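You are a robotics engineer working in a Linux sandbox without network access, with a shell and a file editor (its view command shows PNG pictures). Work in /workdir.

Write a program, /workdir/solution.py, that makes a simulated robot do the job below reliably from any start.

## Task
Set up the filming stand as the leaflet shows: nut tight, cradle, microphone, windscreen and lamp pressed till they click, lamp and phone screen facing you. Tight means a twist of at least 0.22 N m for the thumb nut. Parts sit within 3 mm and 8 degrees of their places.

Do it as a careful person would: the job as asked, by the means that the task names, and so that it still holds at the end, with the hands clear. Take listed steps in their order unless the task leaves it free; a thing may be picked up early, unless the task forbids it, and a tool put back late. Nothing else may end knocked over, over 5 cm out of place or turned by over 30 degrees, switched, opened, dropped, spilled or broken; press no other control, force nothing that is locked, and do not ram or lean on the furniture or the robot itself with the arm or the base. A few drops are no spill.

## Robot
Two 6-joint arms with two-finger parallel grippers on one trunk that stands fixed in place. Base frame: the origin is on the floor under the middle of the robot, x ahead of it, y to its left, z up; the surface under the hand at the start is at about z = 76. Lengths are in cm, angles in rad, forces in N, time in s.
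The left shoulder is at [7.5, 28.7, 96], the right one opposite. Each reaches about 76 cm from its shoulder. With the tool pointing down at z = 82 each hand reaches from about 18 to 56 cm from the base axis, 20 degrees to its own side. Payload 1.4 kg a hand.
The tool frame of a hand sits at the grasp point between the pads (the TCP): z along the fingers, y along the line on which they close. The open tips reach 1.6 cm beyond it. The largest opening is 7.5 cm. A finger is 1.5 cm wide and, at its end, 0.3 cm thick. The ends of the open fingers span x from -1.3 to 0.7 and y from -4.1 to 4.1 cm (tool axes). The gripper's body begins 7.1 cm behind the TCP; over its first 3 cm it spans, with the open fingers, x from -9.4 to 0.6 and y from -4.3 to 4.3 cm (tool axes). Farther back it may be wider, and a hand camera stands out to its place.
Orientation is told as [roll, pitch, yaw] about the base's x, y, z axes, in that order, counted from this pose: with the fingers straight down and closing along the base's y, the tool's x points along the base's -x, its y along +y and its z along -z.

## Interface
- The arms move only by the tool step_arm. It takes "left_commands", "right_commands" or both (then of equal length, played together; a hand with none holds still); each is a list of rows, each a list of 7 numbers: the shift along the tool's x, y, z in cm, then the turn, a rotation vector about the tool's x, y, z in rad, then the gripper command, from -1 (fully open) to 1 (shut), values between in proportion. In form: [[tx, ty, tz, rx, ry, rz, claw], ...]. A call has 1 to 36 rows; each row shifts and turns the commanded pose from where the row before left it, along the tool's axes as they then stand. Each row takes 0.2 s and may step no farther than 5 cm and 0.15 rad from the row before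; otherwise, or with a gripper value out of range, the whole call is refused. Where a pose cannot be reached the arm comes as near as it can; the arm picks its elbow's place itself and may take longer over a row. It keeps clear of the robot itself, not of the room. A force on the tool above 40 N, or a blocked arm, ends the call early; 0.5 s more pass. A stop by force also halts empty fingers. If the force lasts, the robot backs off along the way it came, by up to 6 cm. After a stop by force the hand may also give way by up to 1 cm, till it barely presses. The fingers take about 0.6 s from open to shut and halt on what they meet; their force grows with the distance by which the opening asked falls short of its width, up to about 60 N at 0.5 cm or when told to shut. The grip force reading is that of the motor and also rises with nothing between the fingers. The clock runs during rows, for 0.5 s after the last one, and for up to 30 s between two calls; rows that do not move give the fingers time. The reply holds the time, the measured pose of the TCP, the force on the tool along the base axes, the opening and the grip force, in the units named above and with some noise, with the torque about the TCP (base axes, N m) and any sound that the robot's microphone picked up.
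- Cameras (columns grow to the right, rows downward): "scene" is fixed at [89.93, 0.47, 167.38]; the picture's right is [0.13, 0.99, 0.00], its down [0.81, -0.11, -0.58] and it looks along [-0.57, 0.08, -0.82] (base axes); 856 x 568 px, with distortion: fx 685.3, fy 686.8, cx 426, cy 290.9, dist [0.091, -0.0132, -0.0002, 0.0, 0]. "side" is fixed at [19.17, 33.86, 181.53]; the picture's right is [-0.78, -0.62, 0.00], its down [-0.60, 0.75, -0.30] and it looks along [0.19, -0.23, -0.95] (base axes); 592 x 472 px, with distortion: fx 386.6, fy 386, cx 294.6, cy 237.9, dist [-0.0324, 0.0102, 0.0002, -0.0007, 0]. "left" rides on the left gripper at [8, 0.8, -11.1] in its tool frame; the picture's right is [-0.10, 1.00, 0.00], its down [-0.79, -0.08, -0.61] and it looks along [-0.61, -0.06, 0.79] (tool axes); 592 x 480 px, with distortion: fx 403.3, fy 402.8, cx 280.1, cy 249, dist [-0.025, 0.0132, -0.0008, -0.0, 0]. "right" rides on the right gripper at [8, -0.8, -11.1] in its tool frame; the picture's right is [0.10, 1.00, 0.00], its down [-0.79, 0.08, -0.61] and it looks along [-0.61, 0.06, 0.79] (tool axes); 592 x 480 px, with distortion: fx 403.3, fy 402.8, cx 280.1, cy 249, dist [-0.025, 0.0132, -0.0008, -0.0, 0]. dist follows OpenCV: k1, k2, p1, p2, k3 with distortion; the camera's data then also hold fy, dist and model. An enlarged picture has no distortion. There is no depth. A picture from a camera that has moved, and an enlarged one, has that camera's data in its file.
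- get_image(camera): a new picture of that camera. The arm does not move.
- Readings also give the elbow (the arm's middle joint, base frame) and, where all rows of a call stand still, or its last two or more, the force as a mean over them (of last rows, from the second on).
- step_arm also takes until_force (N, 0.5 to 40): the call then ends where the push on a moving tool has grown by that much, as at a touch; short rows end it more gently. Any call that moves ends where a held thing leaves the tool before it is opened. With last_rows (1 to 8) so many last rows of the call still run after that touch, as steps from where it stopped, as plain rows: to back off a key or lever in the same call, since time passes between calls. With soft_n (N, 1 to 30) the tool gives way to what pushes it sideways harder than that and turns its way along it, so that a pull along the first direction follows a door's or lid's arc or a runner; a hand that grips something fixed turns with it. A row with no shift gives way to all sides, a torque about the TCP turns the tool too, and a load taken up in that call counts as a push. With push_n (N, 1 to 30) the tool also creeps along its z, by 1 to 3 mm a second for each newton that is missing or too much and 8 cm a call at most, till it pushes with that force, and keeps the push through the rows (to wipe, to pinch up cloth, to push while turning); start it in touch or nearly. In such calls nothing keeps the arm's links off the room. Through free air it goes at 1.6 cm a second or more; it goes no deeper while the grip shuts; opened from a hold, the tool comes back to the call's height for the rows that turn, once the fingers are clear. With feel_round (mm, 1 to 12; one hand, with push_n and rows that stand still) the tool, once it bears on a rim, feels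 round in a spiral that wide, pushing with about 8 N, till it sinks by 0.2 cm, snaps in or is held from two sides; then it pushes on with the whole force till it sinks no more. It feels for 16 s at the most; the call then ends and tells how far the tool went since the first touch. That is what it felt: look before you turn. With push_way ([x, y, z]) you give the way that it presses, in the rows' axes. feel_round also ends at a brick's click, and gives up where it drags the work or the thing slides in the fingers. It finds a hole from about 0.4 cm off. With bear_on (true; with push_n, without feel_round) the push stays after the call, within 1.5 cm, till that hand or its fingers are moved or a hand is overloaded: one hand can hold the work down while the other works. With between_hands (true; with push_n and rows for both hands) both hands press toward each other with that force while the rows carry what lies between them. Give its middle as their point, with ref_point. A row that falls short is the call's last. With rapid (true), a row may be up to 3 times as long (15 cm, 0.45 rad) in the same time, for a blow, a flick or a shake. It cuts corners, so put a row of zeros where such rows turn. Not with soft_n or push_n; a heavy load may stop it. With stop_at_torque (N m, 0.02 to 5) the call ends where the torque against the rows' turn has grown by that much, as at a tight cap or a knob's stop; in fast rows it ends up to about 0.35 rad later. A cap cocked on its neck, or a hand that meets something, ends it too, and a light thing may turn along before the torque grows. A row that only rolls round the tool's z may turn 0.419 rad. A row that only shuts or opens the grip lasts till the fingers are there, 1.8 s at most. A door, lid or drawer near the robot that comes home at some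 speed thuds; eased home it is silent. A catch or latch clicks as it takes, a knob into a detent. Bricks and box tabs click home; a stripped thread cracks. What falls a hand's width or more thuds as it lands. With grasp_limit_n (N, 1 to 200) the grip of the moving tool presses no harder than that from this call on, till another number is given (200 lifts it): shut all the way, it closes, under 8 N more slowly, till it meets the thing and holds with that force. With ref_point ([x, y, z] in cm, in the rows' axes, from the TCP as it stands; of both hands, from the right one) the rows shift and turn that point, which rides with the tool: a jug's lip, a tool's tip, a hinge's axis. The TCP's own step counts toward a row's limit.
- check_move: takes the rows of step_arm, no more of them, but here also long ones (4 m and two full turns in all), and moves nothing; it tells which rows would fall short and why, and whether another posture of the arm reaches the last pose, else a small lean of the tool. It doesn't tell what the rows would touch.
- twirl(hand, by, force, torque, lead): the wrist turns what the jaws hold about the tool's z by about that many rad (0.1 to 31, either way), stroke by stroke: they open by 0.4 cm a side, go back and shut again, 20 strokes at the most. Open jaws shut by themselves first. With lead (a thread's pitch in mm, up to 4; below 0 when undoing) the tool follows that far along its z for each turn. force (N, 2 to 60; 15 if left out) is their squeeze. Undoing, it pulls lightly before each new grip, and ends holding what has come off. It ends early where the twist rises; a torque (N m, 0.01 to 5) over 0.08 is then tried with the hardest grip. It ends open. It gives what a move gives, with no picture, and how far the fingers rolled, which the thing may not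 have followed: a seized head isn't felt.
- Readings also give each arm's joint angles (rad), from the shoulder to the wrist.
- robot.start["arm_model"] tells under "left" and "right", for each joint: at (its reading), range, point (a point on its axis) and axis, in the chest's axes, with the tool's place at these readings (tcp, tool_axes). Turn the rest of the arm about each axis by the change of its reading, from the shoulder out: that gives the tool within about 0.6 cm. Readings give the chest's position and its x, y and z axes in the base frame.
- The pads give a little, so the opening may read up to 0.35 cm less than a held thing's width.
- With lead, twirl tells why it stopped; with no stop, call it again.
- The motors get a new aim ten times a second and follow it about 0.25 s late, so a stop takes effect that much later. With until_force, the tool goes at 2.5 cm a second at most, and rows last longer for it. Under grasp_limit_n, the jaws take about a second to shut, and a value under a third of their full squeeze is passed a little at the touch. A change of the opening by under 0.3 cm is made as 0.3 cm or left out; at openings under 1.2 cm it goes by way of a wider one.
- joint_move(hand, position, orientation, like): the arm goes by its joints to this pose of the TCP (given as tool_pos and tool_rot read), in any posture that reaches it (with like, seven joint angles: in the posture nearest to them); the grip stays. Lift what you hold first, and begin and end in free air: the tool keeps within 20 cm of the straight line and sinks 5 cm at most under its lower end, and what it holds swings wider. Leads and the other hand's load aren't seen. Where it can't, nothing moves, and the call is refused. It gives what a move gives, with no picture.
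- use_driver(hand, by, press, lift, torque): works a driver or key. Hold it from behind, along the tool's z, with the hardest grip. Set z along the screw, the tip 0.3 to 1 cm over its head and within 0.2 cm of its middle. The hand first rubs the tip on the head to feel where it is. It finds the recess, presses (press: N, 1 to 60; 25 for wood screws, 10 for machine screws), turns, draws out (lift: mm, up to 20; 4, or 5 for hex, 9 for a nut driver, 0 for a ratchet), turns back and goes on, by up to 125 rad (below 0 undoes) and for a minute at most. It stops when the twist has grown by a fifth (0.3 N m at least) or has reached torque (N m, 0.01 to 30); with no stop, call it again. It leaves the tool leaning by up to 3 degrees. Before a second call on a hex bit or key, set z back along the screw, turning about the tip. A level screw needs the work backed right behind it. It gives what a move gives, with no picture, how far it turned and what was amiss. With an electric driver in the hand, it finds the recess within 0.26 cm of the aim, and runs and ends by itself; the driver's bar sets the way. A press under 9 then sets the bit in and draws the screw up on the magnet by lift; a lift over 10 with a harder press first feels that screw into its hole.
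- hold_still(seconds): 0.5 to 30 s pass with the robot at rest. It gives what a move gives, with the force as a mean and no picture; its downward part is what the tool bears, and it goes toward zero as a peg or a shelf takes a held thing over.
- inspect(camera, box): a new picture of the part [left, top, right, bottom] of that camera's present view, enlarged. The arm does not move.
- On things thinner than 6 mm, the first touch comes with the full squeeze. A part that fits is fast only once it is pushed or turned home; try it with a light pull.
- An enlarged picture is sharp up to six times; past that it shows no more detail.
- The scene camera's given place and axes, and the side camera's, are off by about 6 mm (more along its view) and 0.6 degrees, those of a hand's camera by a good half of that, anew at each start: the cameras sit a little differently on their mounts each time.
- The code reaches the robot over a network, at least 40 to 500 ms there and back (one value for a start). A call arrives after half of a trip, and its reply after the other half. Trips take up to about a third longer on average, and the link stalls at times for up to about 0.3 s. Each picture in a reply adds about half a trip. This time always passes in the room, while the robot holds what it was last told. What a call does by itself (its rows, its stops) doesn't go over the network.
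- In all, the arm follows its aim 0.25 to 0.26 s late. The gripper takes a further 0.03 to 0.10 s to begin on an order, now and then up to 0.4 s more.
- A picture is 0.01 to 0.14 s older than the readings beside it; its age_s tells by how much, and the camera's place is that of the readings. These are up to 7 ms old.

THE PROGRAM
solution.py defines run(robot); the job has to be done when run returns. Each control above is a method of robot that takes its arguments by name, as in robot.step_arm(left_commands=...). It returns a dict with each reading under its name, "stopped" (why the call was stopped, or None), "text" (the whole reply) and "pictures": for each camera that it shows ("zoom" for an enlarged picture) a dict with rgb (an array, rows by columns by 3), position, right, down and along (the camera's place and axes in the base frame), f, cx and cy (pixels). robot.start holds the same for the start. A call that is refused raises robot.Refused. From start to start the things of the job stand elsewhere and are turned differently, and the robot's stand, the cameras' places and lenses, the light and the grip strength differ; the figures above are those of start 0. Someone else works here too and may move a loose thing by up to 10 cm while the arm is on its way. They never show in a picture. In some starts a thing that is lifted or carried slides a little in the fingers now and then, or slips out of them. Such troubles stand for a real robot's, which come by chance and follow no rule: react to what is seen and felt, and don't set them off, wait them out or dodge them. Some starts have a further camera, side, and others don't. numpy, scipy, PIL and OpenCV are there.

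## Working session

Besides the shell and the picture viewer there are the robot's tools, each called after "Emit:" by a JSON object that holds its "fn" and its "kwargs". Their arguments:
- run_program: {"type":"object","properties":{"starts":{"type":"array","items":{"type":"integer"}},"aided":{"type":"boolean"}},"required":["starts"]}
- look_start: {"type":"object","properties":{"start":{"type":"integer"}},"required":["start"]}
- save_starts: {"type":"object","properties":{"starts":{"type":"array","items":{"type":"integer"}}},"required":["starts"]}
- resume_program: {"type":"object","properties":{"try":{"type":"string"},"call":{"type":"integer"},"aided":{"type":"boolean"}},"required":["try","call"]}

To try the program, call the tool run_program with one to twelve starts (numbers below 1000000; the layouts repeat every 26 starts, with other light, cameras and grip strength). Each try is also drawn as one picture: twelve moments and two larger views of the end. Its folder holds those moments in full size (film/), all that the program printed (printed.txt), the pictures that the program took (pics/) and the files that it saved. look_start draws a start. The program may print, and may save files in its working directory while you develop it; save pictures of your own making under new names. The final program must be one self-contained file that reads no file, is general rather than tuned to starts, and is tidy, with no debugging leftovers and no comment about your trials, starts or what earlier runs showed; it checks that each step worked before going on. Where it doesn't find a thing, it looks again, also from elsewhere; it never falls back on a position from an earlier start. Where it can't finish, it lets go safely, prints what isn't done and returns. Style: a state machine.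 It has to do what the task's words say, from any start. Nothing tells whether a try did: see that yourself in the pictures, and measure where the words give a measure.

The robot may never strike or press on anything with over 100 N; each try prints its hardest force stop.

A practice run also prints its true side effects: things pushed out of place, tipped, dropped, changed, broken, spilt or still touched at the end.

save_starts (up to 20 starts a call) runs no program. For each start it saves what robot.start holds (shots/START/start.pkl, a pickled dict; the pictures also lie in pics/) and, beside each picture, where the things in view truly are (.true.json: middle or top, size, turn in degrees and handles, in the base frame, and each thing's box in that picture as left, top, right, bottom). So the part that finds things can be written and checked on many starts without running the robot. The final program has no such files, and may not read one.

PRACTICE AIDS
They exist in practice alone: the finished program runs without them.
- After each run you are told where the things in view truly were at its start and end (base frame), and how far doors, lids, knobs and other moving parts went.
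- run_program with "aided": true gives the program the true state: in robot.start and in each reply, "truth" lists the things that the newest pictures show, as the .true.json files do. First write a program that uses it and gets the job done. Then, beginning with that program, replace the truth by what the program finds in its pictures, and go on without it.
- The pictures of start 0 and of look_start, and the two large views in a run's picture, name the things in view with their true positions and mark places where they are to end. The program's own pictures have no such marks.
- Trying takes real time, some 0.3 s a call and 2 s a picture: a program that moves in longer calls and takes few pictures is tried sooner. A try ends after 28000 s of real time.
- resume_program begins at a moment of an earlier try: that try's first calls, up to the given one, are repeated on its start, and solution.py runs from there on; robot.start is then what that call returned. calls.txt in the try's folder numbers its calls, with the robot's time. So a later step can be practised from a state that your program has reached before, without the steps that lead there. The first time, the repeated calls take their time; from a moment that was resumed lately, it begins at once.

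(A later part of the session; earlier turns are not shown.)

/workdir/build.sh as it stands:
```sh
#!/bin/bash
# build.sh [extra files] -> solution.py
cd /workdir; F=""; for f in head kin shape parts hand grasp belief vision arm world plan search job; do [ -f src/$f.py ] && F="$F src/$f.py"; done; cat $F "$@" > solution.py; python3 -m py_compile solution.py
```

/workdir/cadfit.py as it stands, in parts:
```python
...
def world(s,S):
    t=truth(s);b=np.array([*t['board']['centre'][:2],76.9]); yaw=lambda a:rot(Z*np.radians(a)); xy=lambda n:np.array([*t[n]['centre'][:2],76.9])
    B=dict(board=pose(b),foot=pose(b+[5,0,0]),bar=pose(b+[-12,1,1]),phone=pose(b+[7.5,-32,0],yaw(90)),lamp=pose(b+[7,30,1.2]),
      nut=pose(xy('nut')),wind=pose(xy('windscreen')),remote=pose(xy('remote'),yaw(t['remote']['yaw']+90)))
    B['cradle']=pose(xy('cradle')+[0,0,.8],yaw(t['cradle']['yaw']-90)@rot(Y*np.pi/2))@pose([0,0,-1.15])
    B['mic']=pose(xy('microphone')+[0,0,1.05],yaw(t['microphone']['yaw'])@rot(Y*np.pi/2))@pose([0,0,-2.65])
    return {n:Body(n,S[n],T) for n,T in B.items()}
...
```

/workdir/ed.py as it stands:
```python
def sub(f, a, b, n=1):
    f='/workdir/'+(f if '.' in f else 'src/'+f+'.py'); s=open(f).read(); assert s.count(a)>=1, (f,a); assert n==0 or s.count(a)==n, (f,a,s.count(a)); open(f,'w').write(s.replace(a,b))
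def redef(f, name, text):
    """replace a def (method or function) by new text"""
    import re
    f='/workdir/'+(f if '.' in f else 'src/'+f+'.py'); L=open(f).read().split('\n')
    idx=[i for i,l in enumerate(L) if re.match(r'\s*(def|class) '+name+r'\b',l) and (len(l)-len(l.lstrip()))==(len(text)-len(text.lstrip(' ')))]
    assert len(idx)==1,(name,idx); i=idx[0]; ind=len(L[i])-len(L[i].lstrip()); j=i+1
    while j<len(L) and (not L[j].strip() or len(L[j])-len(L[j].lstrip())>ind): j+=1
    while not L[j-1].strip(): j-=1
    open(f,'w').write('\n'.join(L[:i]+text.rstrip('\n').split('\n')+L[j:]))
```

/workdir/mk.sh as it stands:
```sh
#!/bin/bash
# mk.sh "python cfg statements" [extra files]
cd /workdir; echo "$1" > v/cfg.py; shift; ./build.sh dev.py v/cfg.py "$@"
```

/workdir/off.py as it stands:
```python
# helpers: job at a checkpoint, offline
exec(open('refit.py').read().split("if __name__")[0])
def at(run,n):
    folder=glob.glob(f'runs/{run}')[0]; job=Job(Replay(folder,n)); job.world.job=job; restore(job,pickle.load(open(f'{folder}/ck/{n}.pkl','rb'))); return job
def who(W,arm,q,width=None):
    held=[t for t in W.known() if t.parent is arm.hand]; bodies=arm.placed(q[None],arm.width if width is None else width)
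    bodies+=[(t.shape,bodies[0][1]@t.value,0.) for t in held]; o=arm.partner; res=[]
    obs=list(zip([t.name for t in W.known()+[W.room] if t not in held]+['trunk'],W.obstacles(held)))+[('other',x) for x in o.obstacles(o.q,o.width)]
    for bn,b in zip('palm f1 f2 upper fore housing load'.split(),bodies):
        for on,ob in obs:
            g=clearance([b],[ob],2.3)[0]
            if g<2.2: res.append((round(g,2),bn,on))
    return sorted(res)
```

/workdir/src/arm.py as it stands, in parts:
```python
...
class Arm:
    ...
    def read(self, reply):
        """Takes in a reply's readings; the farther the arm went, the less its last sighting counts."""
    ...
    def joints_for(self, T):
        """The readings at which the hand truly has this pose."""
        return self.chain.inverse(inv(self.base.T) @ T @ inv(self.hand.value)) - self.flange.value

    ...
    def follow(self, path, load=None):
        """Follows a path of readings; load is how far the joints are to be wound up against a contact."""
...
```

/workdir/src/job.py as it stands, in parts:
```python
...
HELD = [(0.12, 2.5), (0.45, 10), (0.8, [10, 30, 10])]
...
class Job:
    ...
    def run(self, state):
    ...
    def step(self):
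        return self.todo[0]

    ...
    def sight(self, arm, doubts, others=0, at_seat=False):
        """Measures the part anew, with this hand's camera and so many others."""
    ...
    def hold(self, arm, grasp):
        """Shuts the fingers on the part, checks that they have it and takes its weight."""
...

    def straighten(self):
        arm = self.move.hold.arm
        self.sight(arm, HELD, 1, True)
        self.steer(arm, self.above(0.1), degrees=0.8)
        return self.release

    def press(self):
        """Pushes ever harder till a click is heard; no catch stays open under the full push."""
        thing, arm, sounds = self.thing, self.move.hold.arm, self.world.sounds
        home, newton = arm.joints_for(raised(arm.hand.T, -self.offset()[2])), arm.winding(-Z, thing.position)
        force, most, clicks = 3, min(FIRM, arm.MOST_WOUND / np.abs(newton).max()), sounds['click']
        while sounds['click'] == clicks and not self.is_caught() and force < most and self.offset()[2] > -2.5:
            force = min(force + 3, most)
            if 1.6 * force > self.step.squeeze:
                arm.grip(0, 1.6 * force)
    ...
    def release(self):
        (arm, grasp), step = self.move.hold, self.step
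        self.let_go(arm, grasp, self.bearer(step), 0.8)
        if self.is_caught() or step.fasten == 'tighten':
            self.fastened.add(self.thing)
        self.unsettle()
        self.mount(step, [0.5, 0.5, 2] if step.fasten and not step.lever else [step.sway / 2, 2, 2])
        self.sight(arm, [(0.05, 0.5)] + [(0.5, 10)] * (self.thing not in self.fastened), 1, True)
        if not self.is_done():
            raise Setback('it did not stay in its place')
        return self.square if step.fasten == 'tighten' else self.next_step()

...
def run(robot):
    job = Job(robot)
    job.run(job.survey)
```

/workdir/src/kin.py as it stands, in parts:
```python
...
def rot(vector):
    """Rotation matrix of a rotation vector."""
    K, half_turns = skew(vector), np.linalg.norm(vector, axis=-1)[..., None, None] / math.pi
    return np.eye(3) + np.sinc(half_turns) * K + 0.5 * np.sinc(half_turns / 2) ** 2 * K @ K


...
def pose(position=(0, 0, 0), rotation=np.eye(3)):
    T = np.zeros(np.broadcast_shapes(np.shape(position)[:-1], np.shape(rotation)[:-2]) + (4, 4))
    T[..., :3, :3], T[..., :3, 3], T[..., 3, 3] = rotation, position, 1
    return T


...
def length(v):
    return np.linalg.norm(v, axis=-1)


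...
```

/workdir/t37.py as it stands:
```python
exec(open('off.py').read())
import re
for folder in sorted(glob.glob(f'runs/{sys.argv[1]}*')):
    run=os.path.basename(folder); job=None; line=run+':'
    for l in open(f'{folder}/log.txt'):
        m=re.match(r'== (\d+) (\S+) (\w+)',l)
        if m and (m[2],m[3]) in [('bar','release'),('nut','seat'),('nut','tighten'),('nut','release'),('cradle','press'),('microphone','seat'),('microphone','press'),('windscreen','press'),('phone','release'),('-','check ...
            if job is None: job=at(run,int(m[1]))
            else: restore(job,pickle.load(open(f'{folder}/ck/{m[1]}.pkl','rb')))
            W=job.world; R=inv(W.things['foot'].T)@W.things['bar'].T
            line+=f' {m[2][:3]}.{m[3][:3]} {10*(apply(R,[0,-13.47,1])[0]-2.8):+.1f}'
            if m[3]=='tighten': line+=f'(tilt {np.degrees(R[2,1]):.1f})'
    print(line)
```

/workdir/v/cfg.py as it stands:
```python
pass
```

```bash
cd /workdir && awk '/cradle seat/{f=1} /microphone plan/{f=0} f' runs/065_start198/log.txt | cut -c1-190 | tail -78
```

```text
== 434 cradle seat clock 870 real 1432 cpu 92 mem 523
  442 see cradle 0.81 v169 [left:0.68 scene:0.67] inhand [-0.1  0.1  0. ]mm [0.1 0.1 0.2] toseat [ 1.4 -0.4 41.5]mm [-0.4 -0.4  0.2] sd [0.37 0.38 0.32]
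  444 settle True in 2 err [-0.4  0.1  1. ] 0.5deg margin 0.39
  447 see cradle 0.70 v169 [left:0.68 scene:0.70 right:0.60] inhand [-0.  0.  0.]mm [-0.  -0.  -0.1] toseat [-0.1  0.3 12.1]mm [ 0.5 -0.   0.4] sd [0.25 0.29 0.21]
  447 settle True in 0 err [-0.1  0.3  1.1] 0.6deg margin 0.39
    448 push rows 4 F [-1.1  0.8  1.6] M [0.01 0.04 0.05] w 3.13 off [ 0.5 -1.2  9.4]
    449 push rows 20 F [ 0.9 -0.5  0.9] M [ 0.04 -0.01 -0.03] w 3.1 off [-0.1  0.4  7.6]
    450 push rows 20 F [ 1.2 -1.2  1.2] M [ 0.1  -0.02  0.  ] w 3.1 off [0.5 0.3 5.4]
    451 push rows 2 F [-1.9  2.6  1.6] M [ 0.05  0.   -0.03] w 3.1 off [-0.6 -0.4  5.7]
  454 see cradle 0.69 v169 [left:0.69 scene:0.70 right:0.58] inhand [0.1 0.  0.1]mm [ 0.  -0.4  0. ] toseat [-0.1 -0.3  5.8]mm [ 0.6 -0.4 -0.1] sd [0.23 0.29 0.21]
== 454 cradle press clock 917 real 1527 cpu 97 mem 523
    455 push rows 3 F [-1.   1.5  7.5] M [ 0.22 -0.02  0.01] w 3.1 off [-0.5 -1.1  3.8]
    456 push rows 3 F [1.  0.  9.2] M [ 0.29 -0.07  0.02] w 3.1 off [0.7 0.1 2.4]
   >> 457 heard: snap
    457 push rows 3 F [ 2.5 -0.7  9.3] M [ 0.35 -0.13 -0.02] w 3.1 off [-0.9 -2.  -1.7]
    458 push rows 6 F [-2.   2.9  2.8] M [ 0.08 -0.01 -0.03] w 3.1 off [ 0.3 -0.1  1. ]
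== 458 cradle release clock 925 real 1546 cpu 97 mem 523
  459 settle True in 0 err [ 0.2  0.3 -0.1] 0.3deg margin 0.39
  462 see cradle 0.73 v169 [left:0.73 right:0.65] toseat [-0.2 -0.2  0.9]mm [ 0.7 -2.2 -0.3] sd [0.38 0.37 0.21]
  !! SETBACK it did not stay in its place
== 462 cradle recover clock 929 real 1553 cpu 98 mem 523
== 462 cradle plan clock 929 real 1553 cpu 98 mem 523
  route L1.6[-0.   3.2  2.2] [54.8 -0.4 85.9] h-89 l44 > [54.9 -0.4 85.7] h-91 l45 cost 3.7
== 462 cradle pick clock 929 real 1553 cpu 98 mem 523
  468 see cradle 0.68 v169 [left:0.67 scene:0.71] toseat [-0.5 -0.1  0.7]mm [ 0.6 -2.  -0.5] sd [0.31 0.46 0.29]
  470 settle False in 2 err [-1.9  0.6 -6.1] 0.6deg margin 0.34
  471 see cradle 0.64 v169 [left:0.64] toseat [-0.5 -0.1  0.9]mm [ 0.8 -2.1 -0.5] sd [0.3  0.47 0.26]
  473 settle True in 2 err [-1.4  0.1 -0.9] 0.4deg margin 0.32
  474 see cradle 0.81 v169 [left:0.64] toseat [-1.1  0.   0.8]mm [ 0.7 -2.4 -1.7] sd [0.36 1.58 0.36]
  476 settle True in 2 err [ 0.5 -1.  -0.6] 0.8deg margin 0.32
  477 grip left 0.0 45 -> 1.54 37.0
== 477 cradle straighten clock 960 real 1581 cpu 100 mem 523
  479 see cradle 0.61 v169 [left:0.64 scene:0.67] inhand  toseat [-0.5 -0.2  0.9]mm [ 0.3 -2.1 -0.2] sd [0.29 0.5  0.29]
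  483 settle False in 4 err [-0.4 -0.5 -0.1] 1.6deg margin 0.32
== 483 cradle release clock 966 real 1601 cpu 101 mem 523
  484 settle True in 0 err [0.4 0.4 0.3] 0.1deg margin 0.32
  487 see cradle 0.67 v169 [left:0.65 scene:0.71] toseat [-0.4 -0.   0.6]mm [ 0.4 -1.7  0.3] sd [0.29 0.38 0.28]
  !! SETBACK it did not stay in its place
== 487 cradle recover clock 970 real 1609 cpu 102 mem 523
== 487 cradle plan clock 970 real 1609 cpu 102 mem 523
  route R1.6[ 0.  -0.1  2.6] [54.8 -3.7 86.2] h88 l30 > [54.9 -3.7 86.1] h91 l30 cost 5.0
== 487 cradle pick clock 970 real 1610 cpu 103 mem 523
  492 see cradle 0.84 v169 [right:0.71 left:0.78] toseat [-0.3 -0.4  0.9]mm [ 0.3 -1.8  0.3] sd [0.37 0.39 0.29]
  494 settle False in 2 err [2.8 1.2 0.9] 0.4deg margin 0.16
  495 see cradle 0.84 v169 [right:0.69] toseat [-0.3 -0.4  0.9]mm [ 0.3 -1.9  0.3] sd [0.36 0.35 0.31]
  497 settle False in 2 err [ 0.2  0.3 -2.1] 0.1deg margin 0.12
  498 see cradle 0.78 v169 [right:0.73] toseat [-0.3 -0.3  0.9]mm [ 0.5 -2.   0.3] sd [0.37 0.33 0.3 ]
  501 settle False in 3 err [ 0.1  0.3 -2. ] 0.3deg margin 0.12
  502 grip right 0.0 45 -> 1.54 38.1
== 502 cradle straighten clock 1007 real 1640 cpu 104 mem 523
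  504 see cradle 0.72 v169 [right:0.70 left:0.80] inhand  toseat [-0.3 -0.2  1. ]mm [ 0.3 -2.3  0.4] sd [0.35 0.36 0.29]
  508 settle False in 4 err [-0.3 -0.1 -0.1] 1.6deg margin 0.10
== 508 cradle release clock 1012 real 1656 cpu 104 mem 523
  509 settle True in 0 err [0.4 0.4 0.7] 0.6deg margin 0.09
  512 see cradle 0.82 v169 [right:0.68 left:0.81] toseat [ 0.1 -0.5  0.7]mm [ 0.3 -1.5 -0.7] sd [0.32 0.37 0.28]
  !! SETBACK it did not stay in its place
== 512 cradle recover clock 1017 real 1662 cpu 105 mem 523
== 512 cradle plan clock 1017 real 1662 cpu 105 mem 523
```

```bash
cd /workdir && awk '/phone release/{f=1} /lamp plan/{f=0} f' runs/065_start198/log.txt | grep -E "straighten|route|release|toseat" | sed 's/clock.*//' | cut -c1-170 | tail -48; python3 t37.py 065 | cut -c1-200
```

```text
  605 see windscreen 0.86 [left:0.75 scene:0.64] toseat [ 0.  -0.   0.5]mm [ 0.2 -0.   0.1] sd [0.31 0.34 0.27]
  route R7.2[-0.6  0.   5.3] [ 54.5 -22.8  81.7] h91 l50 > [54.  -3.7 89.5] h-1 l51 cost 3.8
  route R7.2[-0.6 -0.1  5.3] [ 54.3 -22.5  86.6] h90 l49 > [54.1 -3.8 89.5] h3 l50 cost 2.6
  633 see phone 0.76 vinf [right:0.87 scene:0.68 left:0.78] inhand [-0.9 -0.   0.4]mm [0.1 0.2 4.2] toseat [-3.3  1.7 53.6]mm [-0.6  0.9  4.5] sd [0.29 0.3  0.24]
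  639 see phone 0.71 vinf [right:0.73 scene:0.69 left:0.71] inhand [-0.4  0.1  0.2]mm [ 0.   0.3 -0. ] toseat [-1.3 -0.8 30.1]mm [ 0.3 -0.   0. ] sd [0.24 0.25 0.21]
  644 see phone 0.68 vinf [right:0.73] inhand [1.2 0.3 0.1]mm [ 0.4 -1.3 -0. ] toseat [ 2.6  1.5 -0.1]mm [ 0.2 -1.1  0.3] sd [0.65 0.43 0.57]
== 644 phone release 
  648 see phone 0.86 vinf [right:0.78] toseat [ 0.8  0.2 -0. ]mm [ 0.1 -1.3  0.4] sd [0.7  0.49 0.35]
  route R0.8[-0.  -2.   7.1] [54.6 -5.6 91.3] h87 l50 > [54.6 -5.6 91.4] h88 l50 cost 1.7
  655 see phone 0.72 vinf [right:0.65 scene:0.69] toseat [-0.3  0.8 -0. ]mm [ 0.7 -1.5  0.4] sd [0.55 1.02 0.38]
  658 see phone 0.80 vinf [right:0.65] toseat [ 0.1  0.5 -0. ]mm [ 0.5 -1.6  0. ] sd [0.45 1.03 0.37]
  661 see phone 0.66 vinf [right:0.65] toseat [-0.2  0.3  0. ]mm [ 0.5 -1.   0.7] sd [0.4  1.14 0.42]
== 666 phone straighten 
  667 see phone 0.70 vinf [right:0.62] inhand  toseat [ 0.4 -1.8  0.8]mm [-0.7 -1.9  0. ] sd [0.53 3.22 1.88]
== 671 phone release 
  675 see phone 0.87 vinf [right:0.65] toseat [ 0.2 -0.  -0.1]mm [-1.2 -0.8 -0.7] sd [0.47 0.86 0.47]
  route R7.2[-0.7  0.   7.3] [53.8 -3.5 91.5] h-2 l72 > [53.9 -3.6 91.5] h-1 l71 cost 2.8
  680 see phone 0.78 vinf [right:0.59 scene:0.68] toseat [0.4 0.5 0. ]mm [ 0.1 -0.8  0.4] sd [0.61 0.56 0.34]
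  683 see phone 0.83 vinf [right:0.78] toseat [1.1 1.  0.1]mm [ 0.2 -1.   0.3] sd [0.61 0.45 0.3 ]
  688 see phone 0.85 vinf [right:0.73] toseat [ 1.5  1.1 -0.1]mm [ 0.2 -1.1  0.4] sd [0.53 0.42 0.29]
== 691 phone straighten 
  692 see phone 0.74 vinf [right:0.80] inhand  toseat [ 2.2  0.9 -0.9]mm [-0.1 -1.3  2.5] sd [0.7  0.55 0.48]
== 696 phone release 
  700 see phone 0.83 vinf [right:0.00] toseat [-0.1  0.1  0.1]mm [-0.5 -2.2  0.9] sd [0.81 0.79 0.57]
  route L0.8[-0.   0.3 12.1] [54.  -3.2 96.3] h-89 l71 > [54.4 -3.4 96.3] h-91 l70 cost 2.6
  705 see phone 0.76 vinf [left:0.00 scene:0.61] toseat [ 2.4 -1.7 -0.2]mm [-0.2 -4.9  0.6] sd [0.81 1.13 0.55]
  708 see phone 0.76 vinf [left:0.70] toseat [ 3.4 -2.5 -0.1]mm [-0.5 -5.4  0.6] sd [0.74 1.17 0.56]
  711 see phone 0.79 vinf [left:0.55] toseat [ 3.7 -2.3 -0.1]mm [-0.4 -5.7  0.3] sd [0.71 1.17 0.58]
== 715 phone straighten 
  716 see phone 0.77 vinf [left:0.66] inhand  toseat [ 4.1 -1.7 -0.2]mm [-0.2 -5.3  0.4] sd [1.62 4.67 2.08]
== 720 phone release 
  724 see phone 0.81 vinf [left:0.00] toseat [ 0.1 -0.  -0. ]mm [-0.  -1.6 -2.1] sd [0.83 0.86 0.57]
  route L7.2[-0.7  0.   7.3] [53.6 -3.5 91.5] h-4 l73 > [53.7 -3.6 91.5] h-2 l71 cost 2.8
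  729 see phone 0.78 vinf [left:0.58 scene:0.65] toseat [ 0.2 -0.3 -0.5]mm [ 0.1 -1.3  0.7] sd [0.67 0.61 0.34]
  731 see phone 0.86 vinf [left:0.77] toseat [ 0.6 -0.1 -0.4]mm [ 0.  -1.4  0.7] sd [0.64 0.47 0.32]
  735 see phone 0.82 vinf [left:0.82] toseat [ 0.7 -0.1 -0.4]mm [-0.1 -1.5  0.8] sd [0.57 0.41 0.36]
== 737 phone straighten 
  738 see phone 0.84 vinf [left:0.82] inhand  toseat [ 1.  -0.3 -0.3]mm [-0.1 -1.4  0.7] sd [0.87 0.54 0.74]
== 742 phone release 
  746 see phone 0.86 vinf [left:0.63] toseat [0.9 0.8 0.5]mm [-0.2 -3.8  0.9] sd [0.73 0.5  0.37]
  route R0.8[-0.  -2.   7.1] [54.  -5.5 91.4] h84 l50 > [54.3 -5.7 91.3] h86 l50 cost 2.8
  751 see phone 0.76 vinf [right:0.64 scene:0.66] toseat [ 1.5  0.5 -0.1]mm [ 0.1 -4.6  0.5] sd [0.52 0.92 0.38]
  754 see phone 0.86 vinf [right:0.66] toseat [ 1.7  0.6 -0.3]mm [ 0.2 -4.8 -0.1] sd [0.44 0.98 0.36]
  757 see phone 0.71 vinf [right:0.66] toseat [ 1.7  0.7 -0.2]mm [ 0.3 -4.9 -0.3] sd [0.4  1.09 0.41]
== 761 phone straighten 
  762 see phone 0.75 vinf [right:0.65] inhand  toseat [ 1.5 -1.1 -0.4]mm [-0.9 -4.5 -0.5] sd [0.52 3.05 1.75]
== 766 phone release 
  771 see phone 0.87 vinf [right:0.66] toseat [ 0.1 -0.   0. ]mm [-0.4  0.7 -1.4] sd [0.47 0.86 0.55]
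065_start195: bar.rel +0.4 nut.sea +0.8 nut.tig +0.9(tilt 13.8) nut.rel +0.0 nut.tig +1.8(tilt 0.0) nut.rel +0.0 cra.pre +1.7 mic.sea +2.7 mic.pre +2.8 win.pre +1.8 pho.rel +2.2 -.che +2.2
065_start196: bar.rel -0.0 nut.sea +0.1 nut.tig -0.3(tilt 9.5) nut.rel -0.0 nut.tig +0.5(tilt 0.1) nut.rel +0.0 nut.tig +0.6(tilt 0.0) nut.rel -0.0 cra.pre -0.3 mic.sea +0.6 mic.pre +0.5 win.pre +0.8 
065_start197: bar.rel -0.1 nut.sea +1.1 nut.tig +1.0(tilt 13.5) nut.rel +0.0 nut.tig +0.9(tilt -0.0) nut.rel +0.0 cra.pre +0.5 mic.sea +0.4 mic.pre +0.7 win.pre +0.3 pho.rel +0.8 -.che +0.5
065_start198: bar.rel +0.6 nut.sea +0.8 nut.tig +1.0(tilt 15.1) nut.rel +0.0 nut.tig -2.5(tilt 0.1) nut.rel -0.0 nut.tig +1.5(tilt 0.1) nut.rel -0.0 cra.pre -0.3 mic.sea +0.1 mic.pre -0.1 win.pre -0.2
065_start199: bar.rel -0.5 nut.sea +4.0 nut.tig +4.4(tilt 8.9) nut.rel -0.0 nut.tig -4.7(tilt 0.2) nut.rel -0.0 nut.tig +1.1(tilt 0.2) nut.rel -0.0 cra.pre -0.5 mic.sea -0.2 mic.pre +0.1 win.pre -0.3 
065_start200: bar.rel +0.3 nut.sea +1.4 nut.tig +1.6(tilt 14.9) nut.rel +0.0 nut.tig +1.4(tilt -0.1) nut.rel +0.0 nut.tig +1.1(tilt -0.2) nut.rel +0.0 cra.pre +0.4 mic.sea +0.5 mic.pre +0.1 win.pre +0
065_start201: bar.rel -0.0 nut.sea +0.4 nut.tig +0.3(tilt 13.3) nut.rel -0.0 nut.tig +1.5(tilt -0.0) nut.rel -0.0 cra.pre +1.2 mic.sea +0.6 mic.pre +0.7 win.pre +1.4 win.pre +1.2 pho.rel +1.4 pho.rel 
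065_start202: bar.rel +0.6 nut.sea +0.8 nut.tig +1.2(tilt 14.6) nut.rel -0.0 nut.tig +0.9(tilt 0.1) nut.rel -0.0 cra.pre -1.5 mic.sea -2.1 mic.pre -1.8 win.pre -2.1 pho.rel -2.1 -.che -1.4
065_start203: bar.rel +2.1 nut.sea +0.6 nut.tig +3.7(tilt 15.1) nut.rel +0.0 nut.tig +1.1(tilt 0.1) nut.rel +0.0 cra.pre -0.8 mic.sea -1.9 mic.pre -2.0 win.pre -2.4 pho.rel -1.3 -.che -0.5
065_start204: bar.rel +0.3 nut.sea +0.7 nut.tig +1.0(tilt 14.3) nut.rel -0.0 nut.tig +1.2(tilt -0.0) nut.rel -0.0 cra.pre -0.3 mic.sea +0.0 mic.pre -0.4 win.pre -0.7 pho.rel -0.0 pho.rel -0.7 -.che -1
```

```bash
cd /workdir && cat > v/e126.py <<'EOF'
exec(open('ed.py').read())
redef('job', 'straighten', '''    def straighten(self):
        """Turns a part upright in its seat, aiming ever farther while friction holds it back."""
        arm, thing = self.move.hold.arm, self.thing
        self.sight(arm, HELD, 1)
        aim = arm.hand.T
        for _ in range(4):
            lean = np.cross(thing.T[:3, 2], Z)
            if length(lean) < 0.01:
                break
            aim = pose(thing.position, rot(0.8 * lean)) @ pose(-thing.position) @ aim
            arm.follow([arm.joints_for(aim)] * 2, 0)
        arm.follow([arm.q], 0)
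        return self.release
''')
sub('job', "(self.thing not in self.fastened), 1, True)", "(self.thing not in self.fastened), 1, not step.lever)")
EOF
python3 v/e126.py && grep -n "def watchers" -A16 src/world.py; grep -n "def look" -A22 src/world.py | head -60; grep -n "def measure" -A32 src/world.py
```

```text
125:    def watchers(self, thing, point, first):
126-        """The cameras that add the most to a first one's view of a thing round a point, the best first."""
127-        cloud = apply(thing.T, thing.shape.cloud)
128-        cloud = cloud[np.argsort(length(cloud - point))[:max(20, (length(cloud - point) < 4).sum())]]
129-        others, merits = [body for body in self.solids() if body is not thing], {}
130-        for name, lens in self.lenses.items():
131-            shown, ray = lens.shows(cloud, others).mean(), point - lens.camera.position
132-            if name != first and shown > 0.2:
133-                across = length(np.cross(unit(ray), unit(point - self.lenses[first].camera.position)))
134-                merits[name] = shown * (0.3 + across) * min(lens.f / length(ray), 8)
135-        return sorted(merits, key=merits.get, reverse=True)
136-
137-    def shown(self, thing, views):
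138-        """The largest share of a thing that one of the views should show."""
139-        others = [body for body in self.solids() if body is not thing]
140-        return max(view.shows(apply(thing.T, thing.shape.cloud), others).mean() for view in views)
141-
114:    def look(self, cameras, point=None, radius=0.0, without=None):
115-        """New views, each tied to the things that it shows, but for one that may have moved."""
116-        views = []
117-        for name in cameras:
118-            own = name in self.arms and point is not None and length(self.arms[name].hand.position - point) < 18
119-            views.append(self.take(name, None if own else point, radius))
120-            if own:
121-                self.learn(views[-1], self.arms[name].fingers)
122-            self.learn(views[-1], [thing for thing in self.known() if without not in thing.line()])
123-        return views
124-
125-    def watchers(self, thing, point, first):
126-        """The cameras that add the most to a first one's view of a thing round a point, the best first."""
127-        cloud = apply(thing.T, thing.shape.cloud)
128-        cloud = cloud[np.argsort(length(cloud - point))[:max(20, (length(cloud - point) < 4).sum())]]
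129-        others, merits = [body for body in self.solids() if body is not thing], {}
130-        for name, lens in self.lenses.items():
131-            shown, ray = lens.shows(cloud, others).mean(), point - lens.camera.position
132-            if name != first and shown > 0.2:
133-                across = length(np.cross(unit(ray), unit(point - self.lenses[first].camera.position)))
134-                merits[name] = shown * (0.3 + across) * min(lens.f / length(ray), 8)
135-        return sorted(merits, key=merits.get, reverse=True)
136-
148:    def measure(self, thing, views, doubts, about=None):
149-        """Fits a thing anew; gives how well the views bear it out, and whether it turned out to lie end for end."""
150-        about = pose(apply(thing.T, thing.shape.middle)) if about is None else about
151-        self.reshape(thing)
152-        best, turned = self.trials(thing, [thing], views, doubts, about), False
153-        if self.holder(thing) and len(views) > 1 and best.fit.quality < 0.62:
154-            shifted = self.trials(thing.parent, [thing], views, [(0.5, 2.0)], about)
155-            best = shifted if shifted.merit > best.merit + 0.03 else best
156-            for swing in SWINGS if best.fit.quality < 0.45 else ():
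157-                swung = self.trials(thing, [thing], views, doubts[-1:], about, inv(thing.value) @ swing @ thing.value)
158-                best = swung if swung.merit > max(best.merit + 0.15, 0.5) else best
159-        if thing.name in TWINS and self.votes[thing] < 150:
160-            twin = max((self.trials(thing, [thing], views, doubts, about, T) for T in TWINS[thing.name]), key=lambda t: t.fit.support(thing))
161-            votes = self.votes[thing] + best.fit.support(thing) - twin.fit.support(thing)
162-            turned = votes < -1 and twin.fit.quality > 0.3
163-            best, self.votes[thing] = (twin, -votes) if turned else (best, max(votes, -1))
164-        return self.adopt(best), turned
165-
166-    def find_board(self, views):
167-        """Searches the table within the arms' reach for the board with the things in its holders."""
168-        doubts, tried = self.belief.covariance.copy(), []
169-        for x, y in itertools.product((35, 45, 55), (-9, 0, 9, 18)):
170-            self.board.put(None, pose([x, y, TABLE + BOARD])).loosen([4, 4, 0.3], [0.1, 0.1, 2])
171-            fit = self.fit(views[:1], self.known(), 1)
172-            tried.append((fit.quality, self.board.T))
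173-            fit.drop()
174-        self.belief.covariance = doubts
175-        self.board.put(None, max(tried, key=lambda t: t[0])[1]).loosen([1.5, 1.5, 0.3], [0.1, 0.1, 1])
176-        if self.learn(views[0], self.known()) < 0.3:
177-            return False
178-        for view in views[1:]:
179-            self.learn(view, self.known())
180-        for name in HOLDERS:
```

```bash
cd /workdir && cat > v/x198.py <<'EOF'
def experiment(job, spy):
    job.world.sounds['click'] = 1
    job.run(job.recover)
EOF
./mk.sh "CFG.update(resume=('/workdir/runs/065_start198',462), stop_at=('lamp','plan'))" v/x198.py
```

```text
(no output)
```

Emit:
{"fn": "resume_program", "kwargs": {"try": "065_start198", "call": 462}}

```text
start 198: the program ran to its end; ended at 1200 s after 158 calls; force stops 0; side effects: none; picture: runs/066_start198/film.png
truly, at the start (base frame, cm): shutter remote middle [56.2, -28.5, 77.5], turned -128.0 degrees; cross bar middle [35.0, 9.0, 78.4], turned -90.0 degrees; pink phone middle [54.5, -22.0, 84.2], turned 0.0 degrees; thumb nut middle [61.8, -7.4, 77.6], turned -28.0 degrees; phone cradle middle [29.1, -1.3, 77.3], turned 92.0 degrees; microphone middle [48.5, 27.7, 77.9], turned 103.0 degrees; foam windscreen middle [38.0, 36.4, 78.9], turned -91.0 degrees; small ring lamp middle [54.0, 40.0, 87.6], turned -90.0 degrees; filming stand work board middle [47.0, 10.0, 78.0], turned -90.0 degrees; filming stand foot middle [52.0, 10.0, 82.6], turned -90.0 degrees
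truly, at the end (base frame, cm): shutter remote middle [49.3, 10.0, 78.9], turned -90.0 degrees; cross bar middle [54.8, 8.0, 83.4], turned -90.0 degrees; pink phone middle [54.6, -3.5, 91.9], turned -92.0 degrees; thumb nut middle [54.8, 10.0, 84.6], turned -21.0 degrees; phone cradle middle [54.8, -3.5, 85.1], turned 88.0 degrees; microphone middle [54.8, 20.5, 86.6], turned -123.0 degrees; foam windscreen middle [54.8, 20.5, 90.0], turned -73.0 degrees; small ring lamp middle [54.0, 40.0, 87.6], turned -90.0 degrees; filming stand foot middle [52.0, 10.0, 82.6], turned -90.0 degrees; filming stand work board middle [47.0, 10.0, 78.0], turned -90.0 degrees; leaflet middle [77.0, 10.0, 89.3], turned -90.0 degrees
```

```bash
cd /workdir && head -24 runs/066_start198/log.txt | sed 's/clock.*//' | cut -c1-190; tail -14 runs/066_start198/log.txt | sed 's/clock.*//' | cut -c1-190
```

```text
== 462 cradle recover 
== 462 cradle plan 
  route L1.6[-0.   3.2  2.2] [54.8 -0.4 85.9] h-89 l44 > [54.9 -0.4 85.7] h-91 l45 cost 3.7
== 462 cradle pick 
  468 see cradle 0.68 v169 [left:0.66 scene:0.71] toseat [-0.4 -0.1  0.7]mm [ 0.6 -2.1 -0.5] sd [0.31 0.46 0.29]
  469 settle True in 1 err [-0.5  0.3  0.8] 0.1deg margin 0.33
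  470 see cradle 0.61 v169 [left:0.65] toseat [-0.4 -0.1  0.8]mm [ 0.7 -2.2 -0.5] sd [0.29 0.47 0.26]
  472 settle False in 2 err [ 0.6 -1.1 -1.7] 0.2deg margin 0.33
  473 see cradle 0.80 v169 [left:0.61] toseat [-1.6 -0.3  0.8]mm [ 0.7 -2.4 -2.3] sd [0.36 1.58 0.35]
  476 settle False in 3 err [ 2.1 -1.4  3.3] 1.8deg margin 0.33
  477 grip left 0.0 45 -> 1.54 37.2
== 477 cradle straighten 
  479 see cradle 0.63 v169 [left:0.64 scene:0.67] inhand  toseat [-0.5  0.2  0.7]mm [ 0.5 -1.9 -1.4] sd [0.28 0.48 0.29]
    480 push rows 2 F [-3.7  1.9 -1.7] M [ 0.04 -0.06 -0.04] w 1.51 off [1.  2.  0.8]
    481 push rows 2 F [-3.9  2.2 -0.5] M [ 0.03 -0.01 -0.01] w 1.51 off [0.8 1.8 0.7]
    482 push rows 1 F [-2.5 -0.2  0.3] M [ 0.02 -0.02  0.01] w 1.51 off [1.  2.  0.9]
== 482 cradle release 
  483 settle True in 0 err [-0.   0.1  0. ] 0.0deg margin 0.29
  486 see cradle 0.68 v169 [left:0.70 scene:0.71] toseat [-0.3  0.   0.5]mm [ 0.1 -0.8 -1.2] sd [0.29 0.39 0.3 ]
== 486 microphone plan 
  route L2.1[-0.9 -0.   1.7] [49.1 27.1 78.5] h-56 l12 > [36.2 24.2 78.6] h62 l12 _ L2.1[-0.9  0.   2.9] [35.6 23.2 78.6] h61 l30 > [54.1 19.9 86.4] h30 l60 cost 8.2
== 486 microphone pick 
  490 see microphone 0.71 v50 [left:0.64 scene:0.72] togrip [ -5.1  -6.5 -73.8]mm [ 0.6 -0.4  0.5]
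  491 settle True in 1 err [ 0.7 -0.5 -0.1] 0.2deg margin 0.73
  606 settle False in 3 err [ 0.3 -0.2 -1.7] 0.7deg margin 0.68
  609 see phone 0.71 vinf [right:0.66 scene:0.68 left:0.70] inhand [-0.4 -0.1  0.2]mm [-0.   0.1 -0.3] toseat [-2.   2.4 26.2]mm [0.4 1.1 0.1] sd [0.25 0.26 0.2 ]
  611 settle False in 2 err [1.7 1.1 2.3] 0.3deg margin 0.68
    612 push rows 7 F [ 0.  -0.3  1.9] M [0.05 0.11 0.05] w 7.13 off [ 2.1  0.9 22.9]
    613 push rows 20 F [-0.2  0.2 -1.4] M [ 0.08 -0.1   0.  ] w 7.13 off [-2.1 -1.2 12.6]
    614 push rows 6 F [-1.5 -1.9 -1. ] M [0.05 0.   0.06] w 7.13 off [-0.3  1.8 -0.8]
  615 see phone 0.65 vinf [right:0.70] inhand [0.5 0.7 0. ]mm [ 0.4 -0.4  0.2] toseat [1.5 0.9 0.4]mm [ 0.4 -0.7  0.3] sd [0.68 0.44 0.58]
== 615 phone release 
    616 push rows 3 F [0.1 0.  1.1] M [0.01 0.07 0.01] w 7.13 off [ 1.7  0.8 -0.1]
  617 settle True in 0 err [-0.5 -0.2 -0.5] 0.1deg margin 0.73
  620 see phone 0.80 vinf [right:0.83 scene:0.67] toseat [ 0.7  0.1 -0.4]mm [-0.  -0.2  0.6] sd [0.49 0.45 0.28]
== 620 lamp plan 
halted
== 620 end 
```

```bash
cd /workdir && ./build.sh && cp solution.py v/final_067.py && cp -r src src_bak17 && head -24 solution.py && grep -nE "open\(|pickle|print\(|import |TODO|start [0-9]|truth|earlier run" solution.py; python3 -m pyflakes solution.py 2>&1 | head; wc solution.py
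```

```text
"""Sets up the filming stand with two soft arms.

Every thing, camera and arm has a pose in one shared estimate (Belief), which is corrected by fitting the
things' edges to pictures (Fit). Arm drives a hand to a true pose against its joints' friction, Route picks
grasps and ways, and Job is the state machine that works through the leaflet. Lengths are in cm.
"""
import contextlib
import copy
import functools
import itertools
import math
import re
from collections import Counter, namedtuple

import cv2
import numpy as np
from scipy.spatial import ConvexHull, cKDTree
from scipy.spatial.transform import Rotation

HANDS = ('left', 'right')
X, Y, Z = np.eye(3)
TOOL_DOWN = np.diag([-1.0, 1.0, -1.0])


7:import contextlib
8:import copy
9:import functools
10:import itertools
11:import math
12:import re
13:from collections import Counter, namedtuple
15:import cv2
16:import numpy as np
17:from scipy.spatial import ConvexHull, cKDTree
18:from scipy.spatial.transform import Rotation
1925:                print(f'{self.step.part if self.todo else "at the end"}: {trouble}')
1929:        print('Not done: ' + ', '.join(left) if left else 'The stand is set up.')
python3.13: No module named pyflakes
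  2509  16162 136979 solution.py
```

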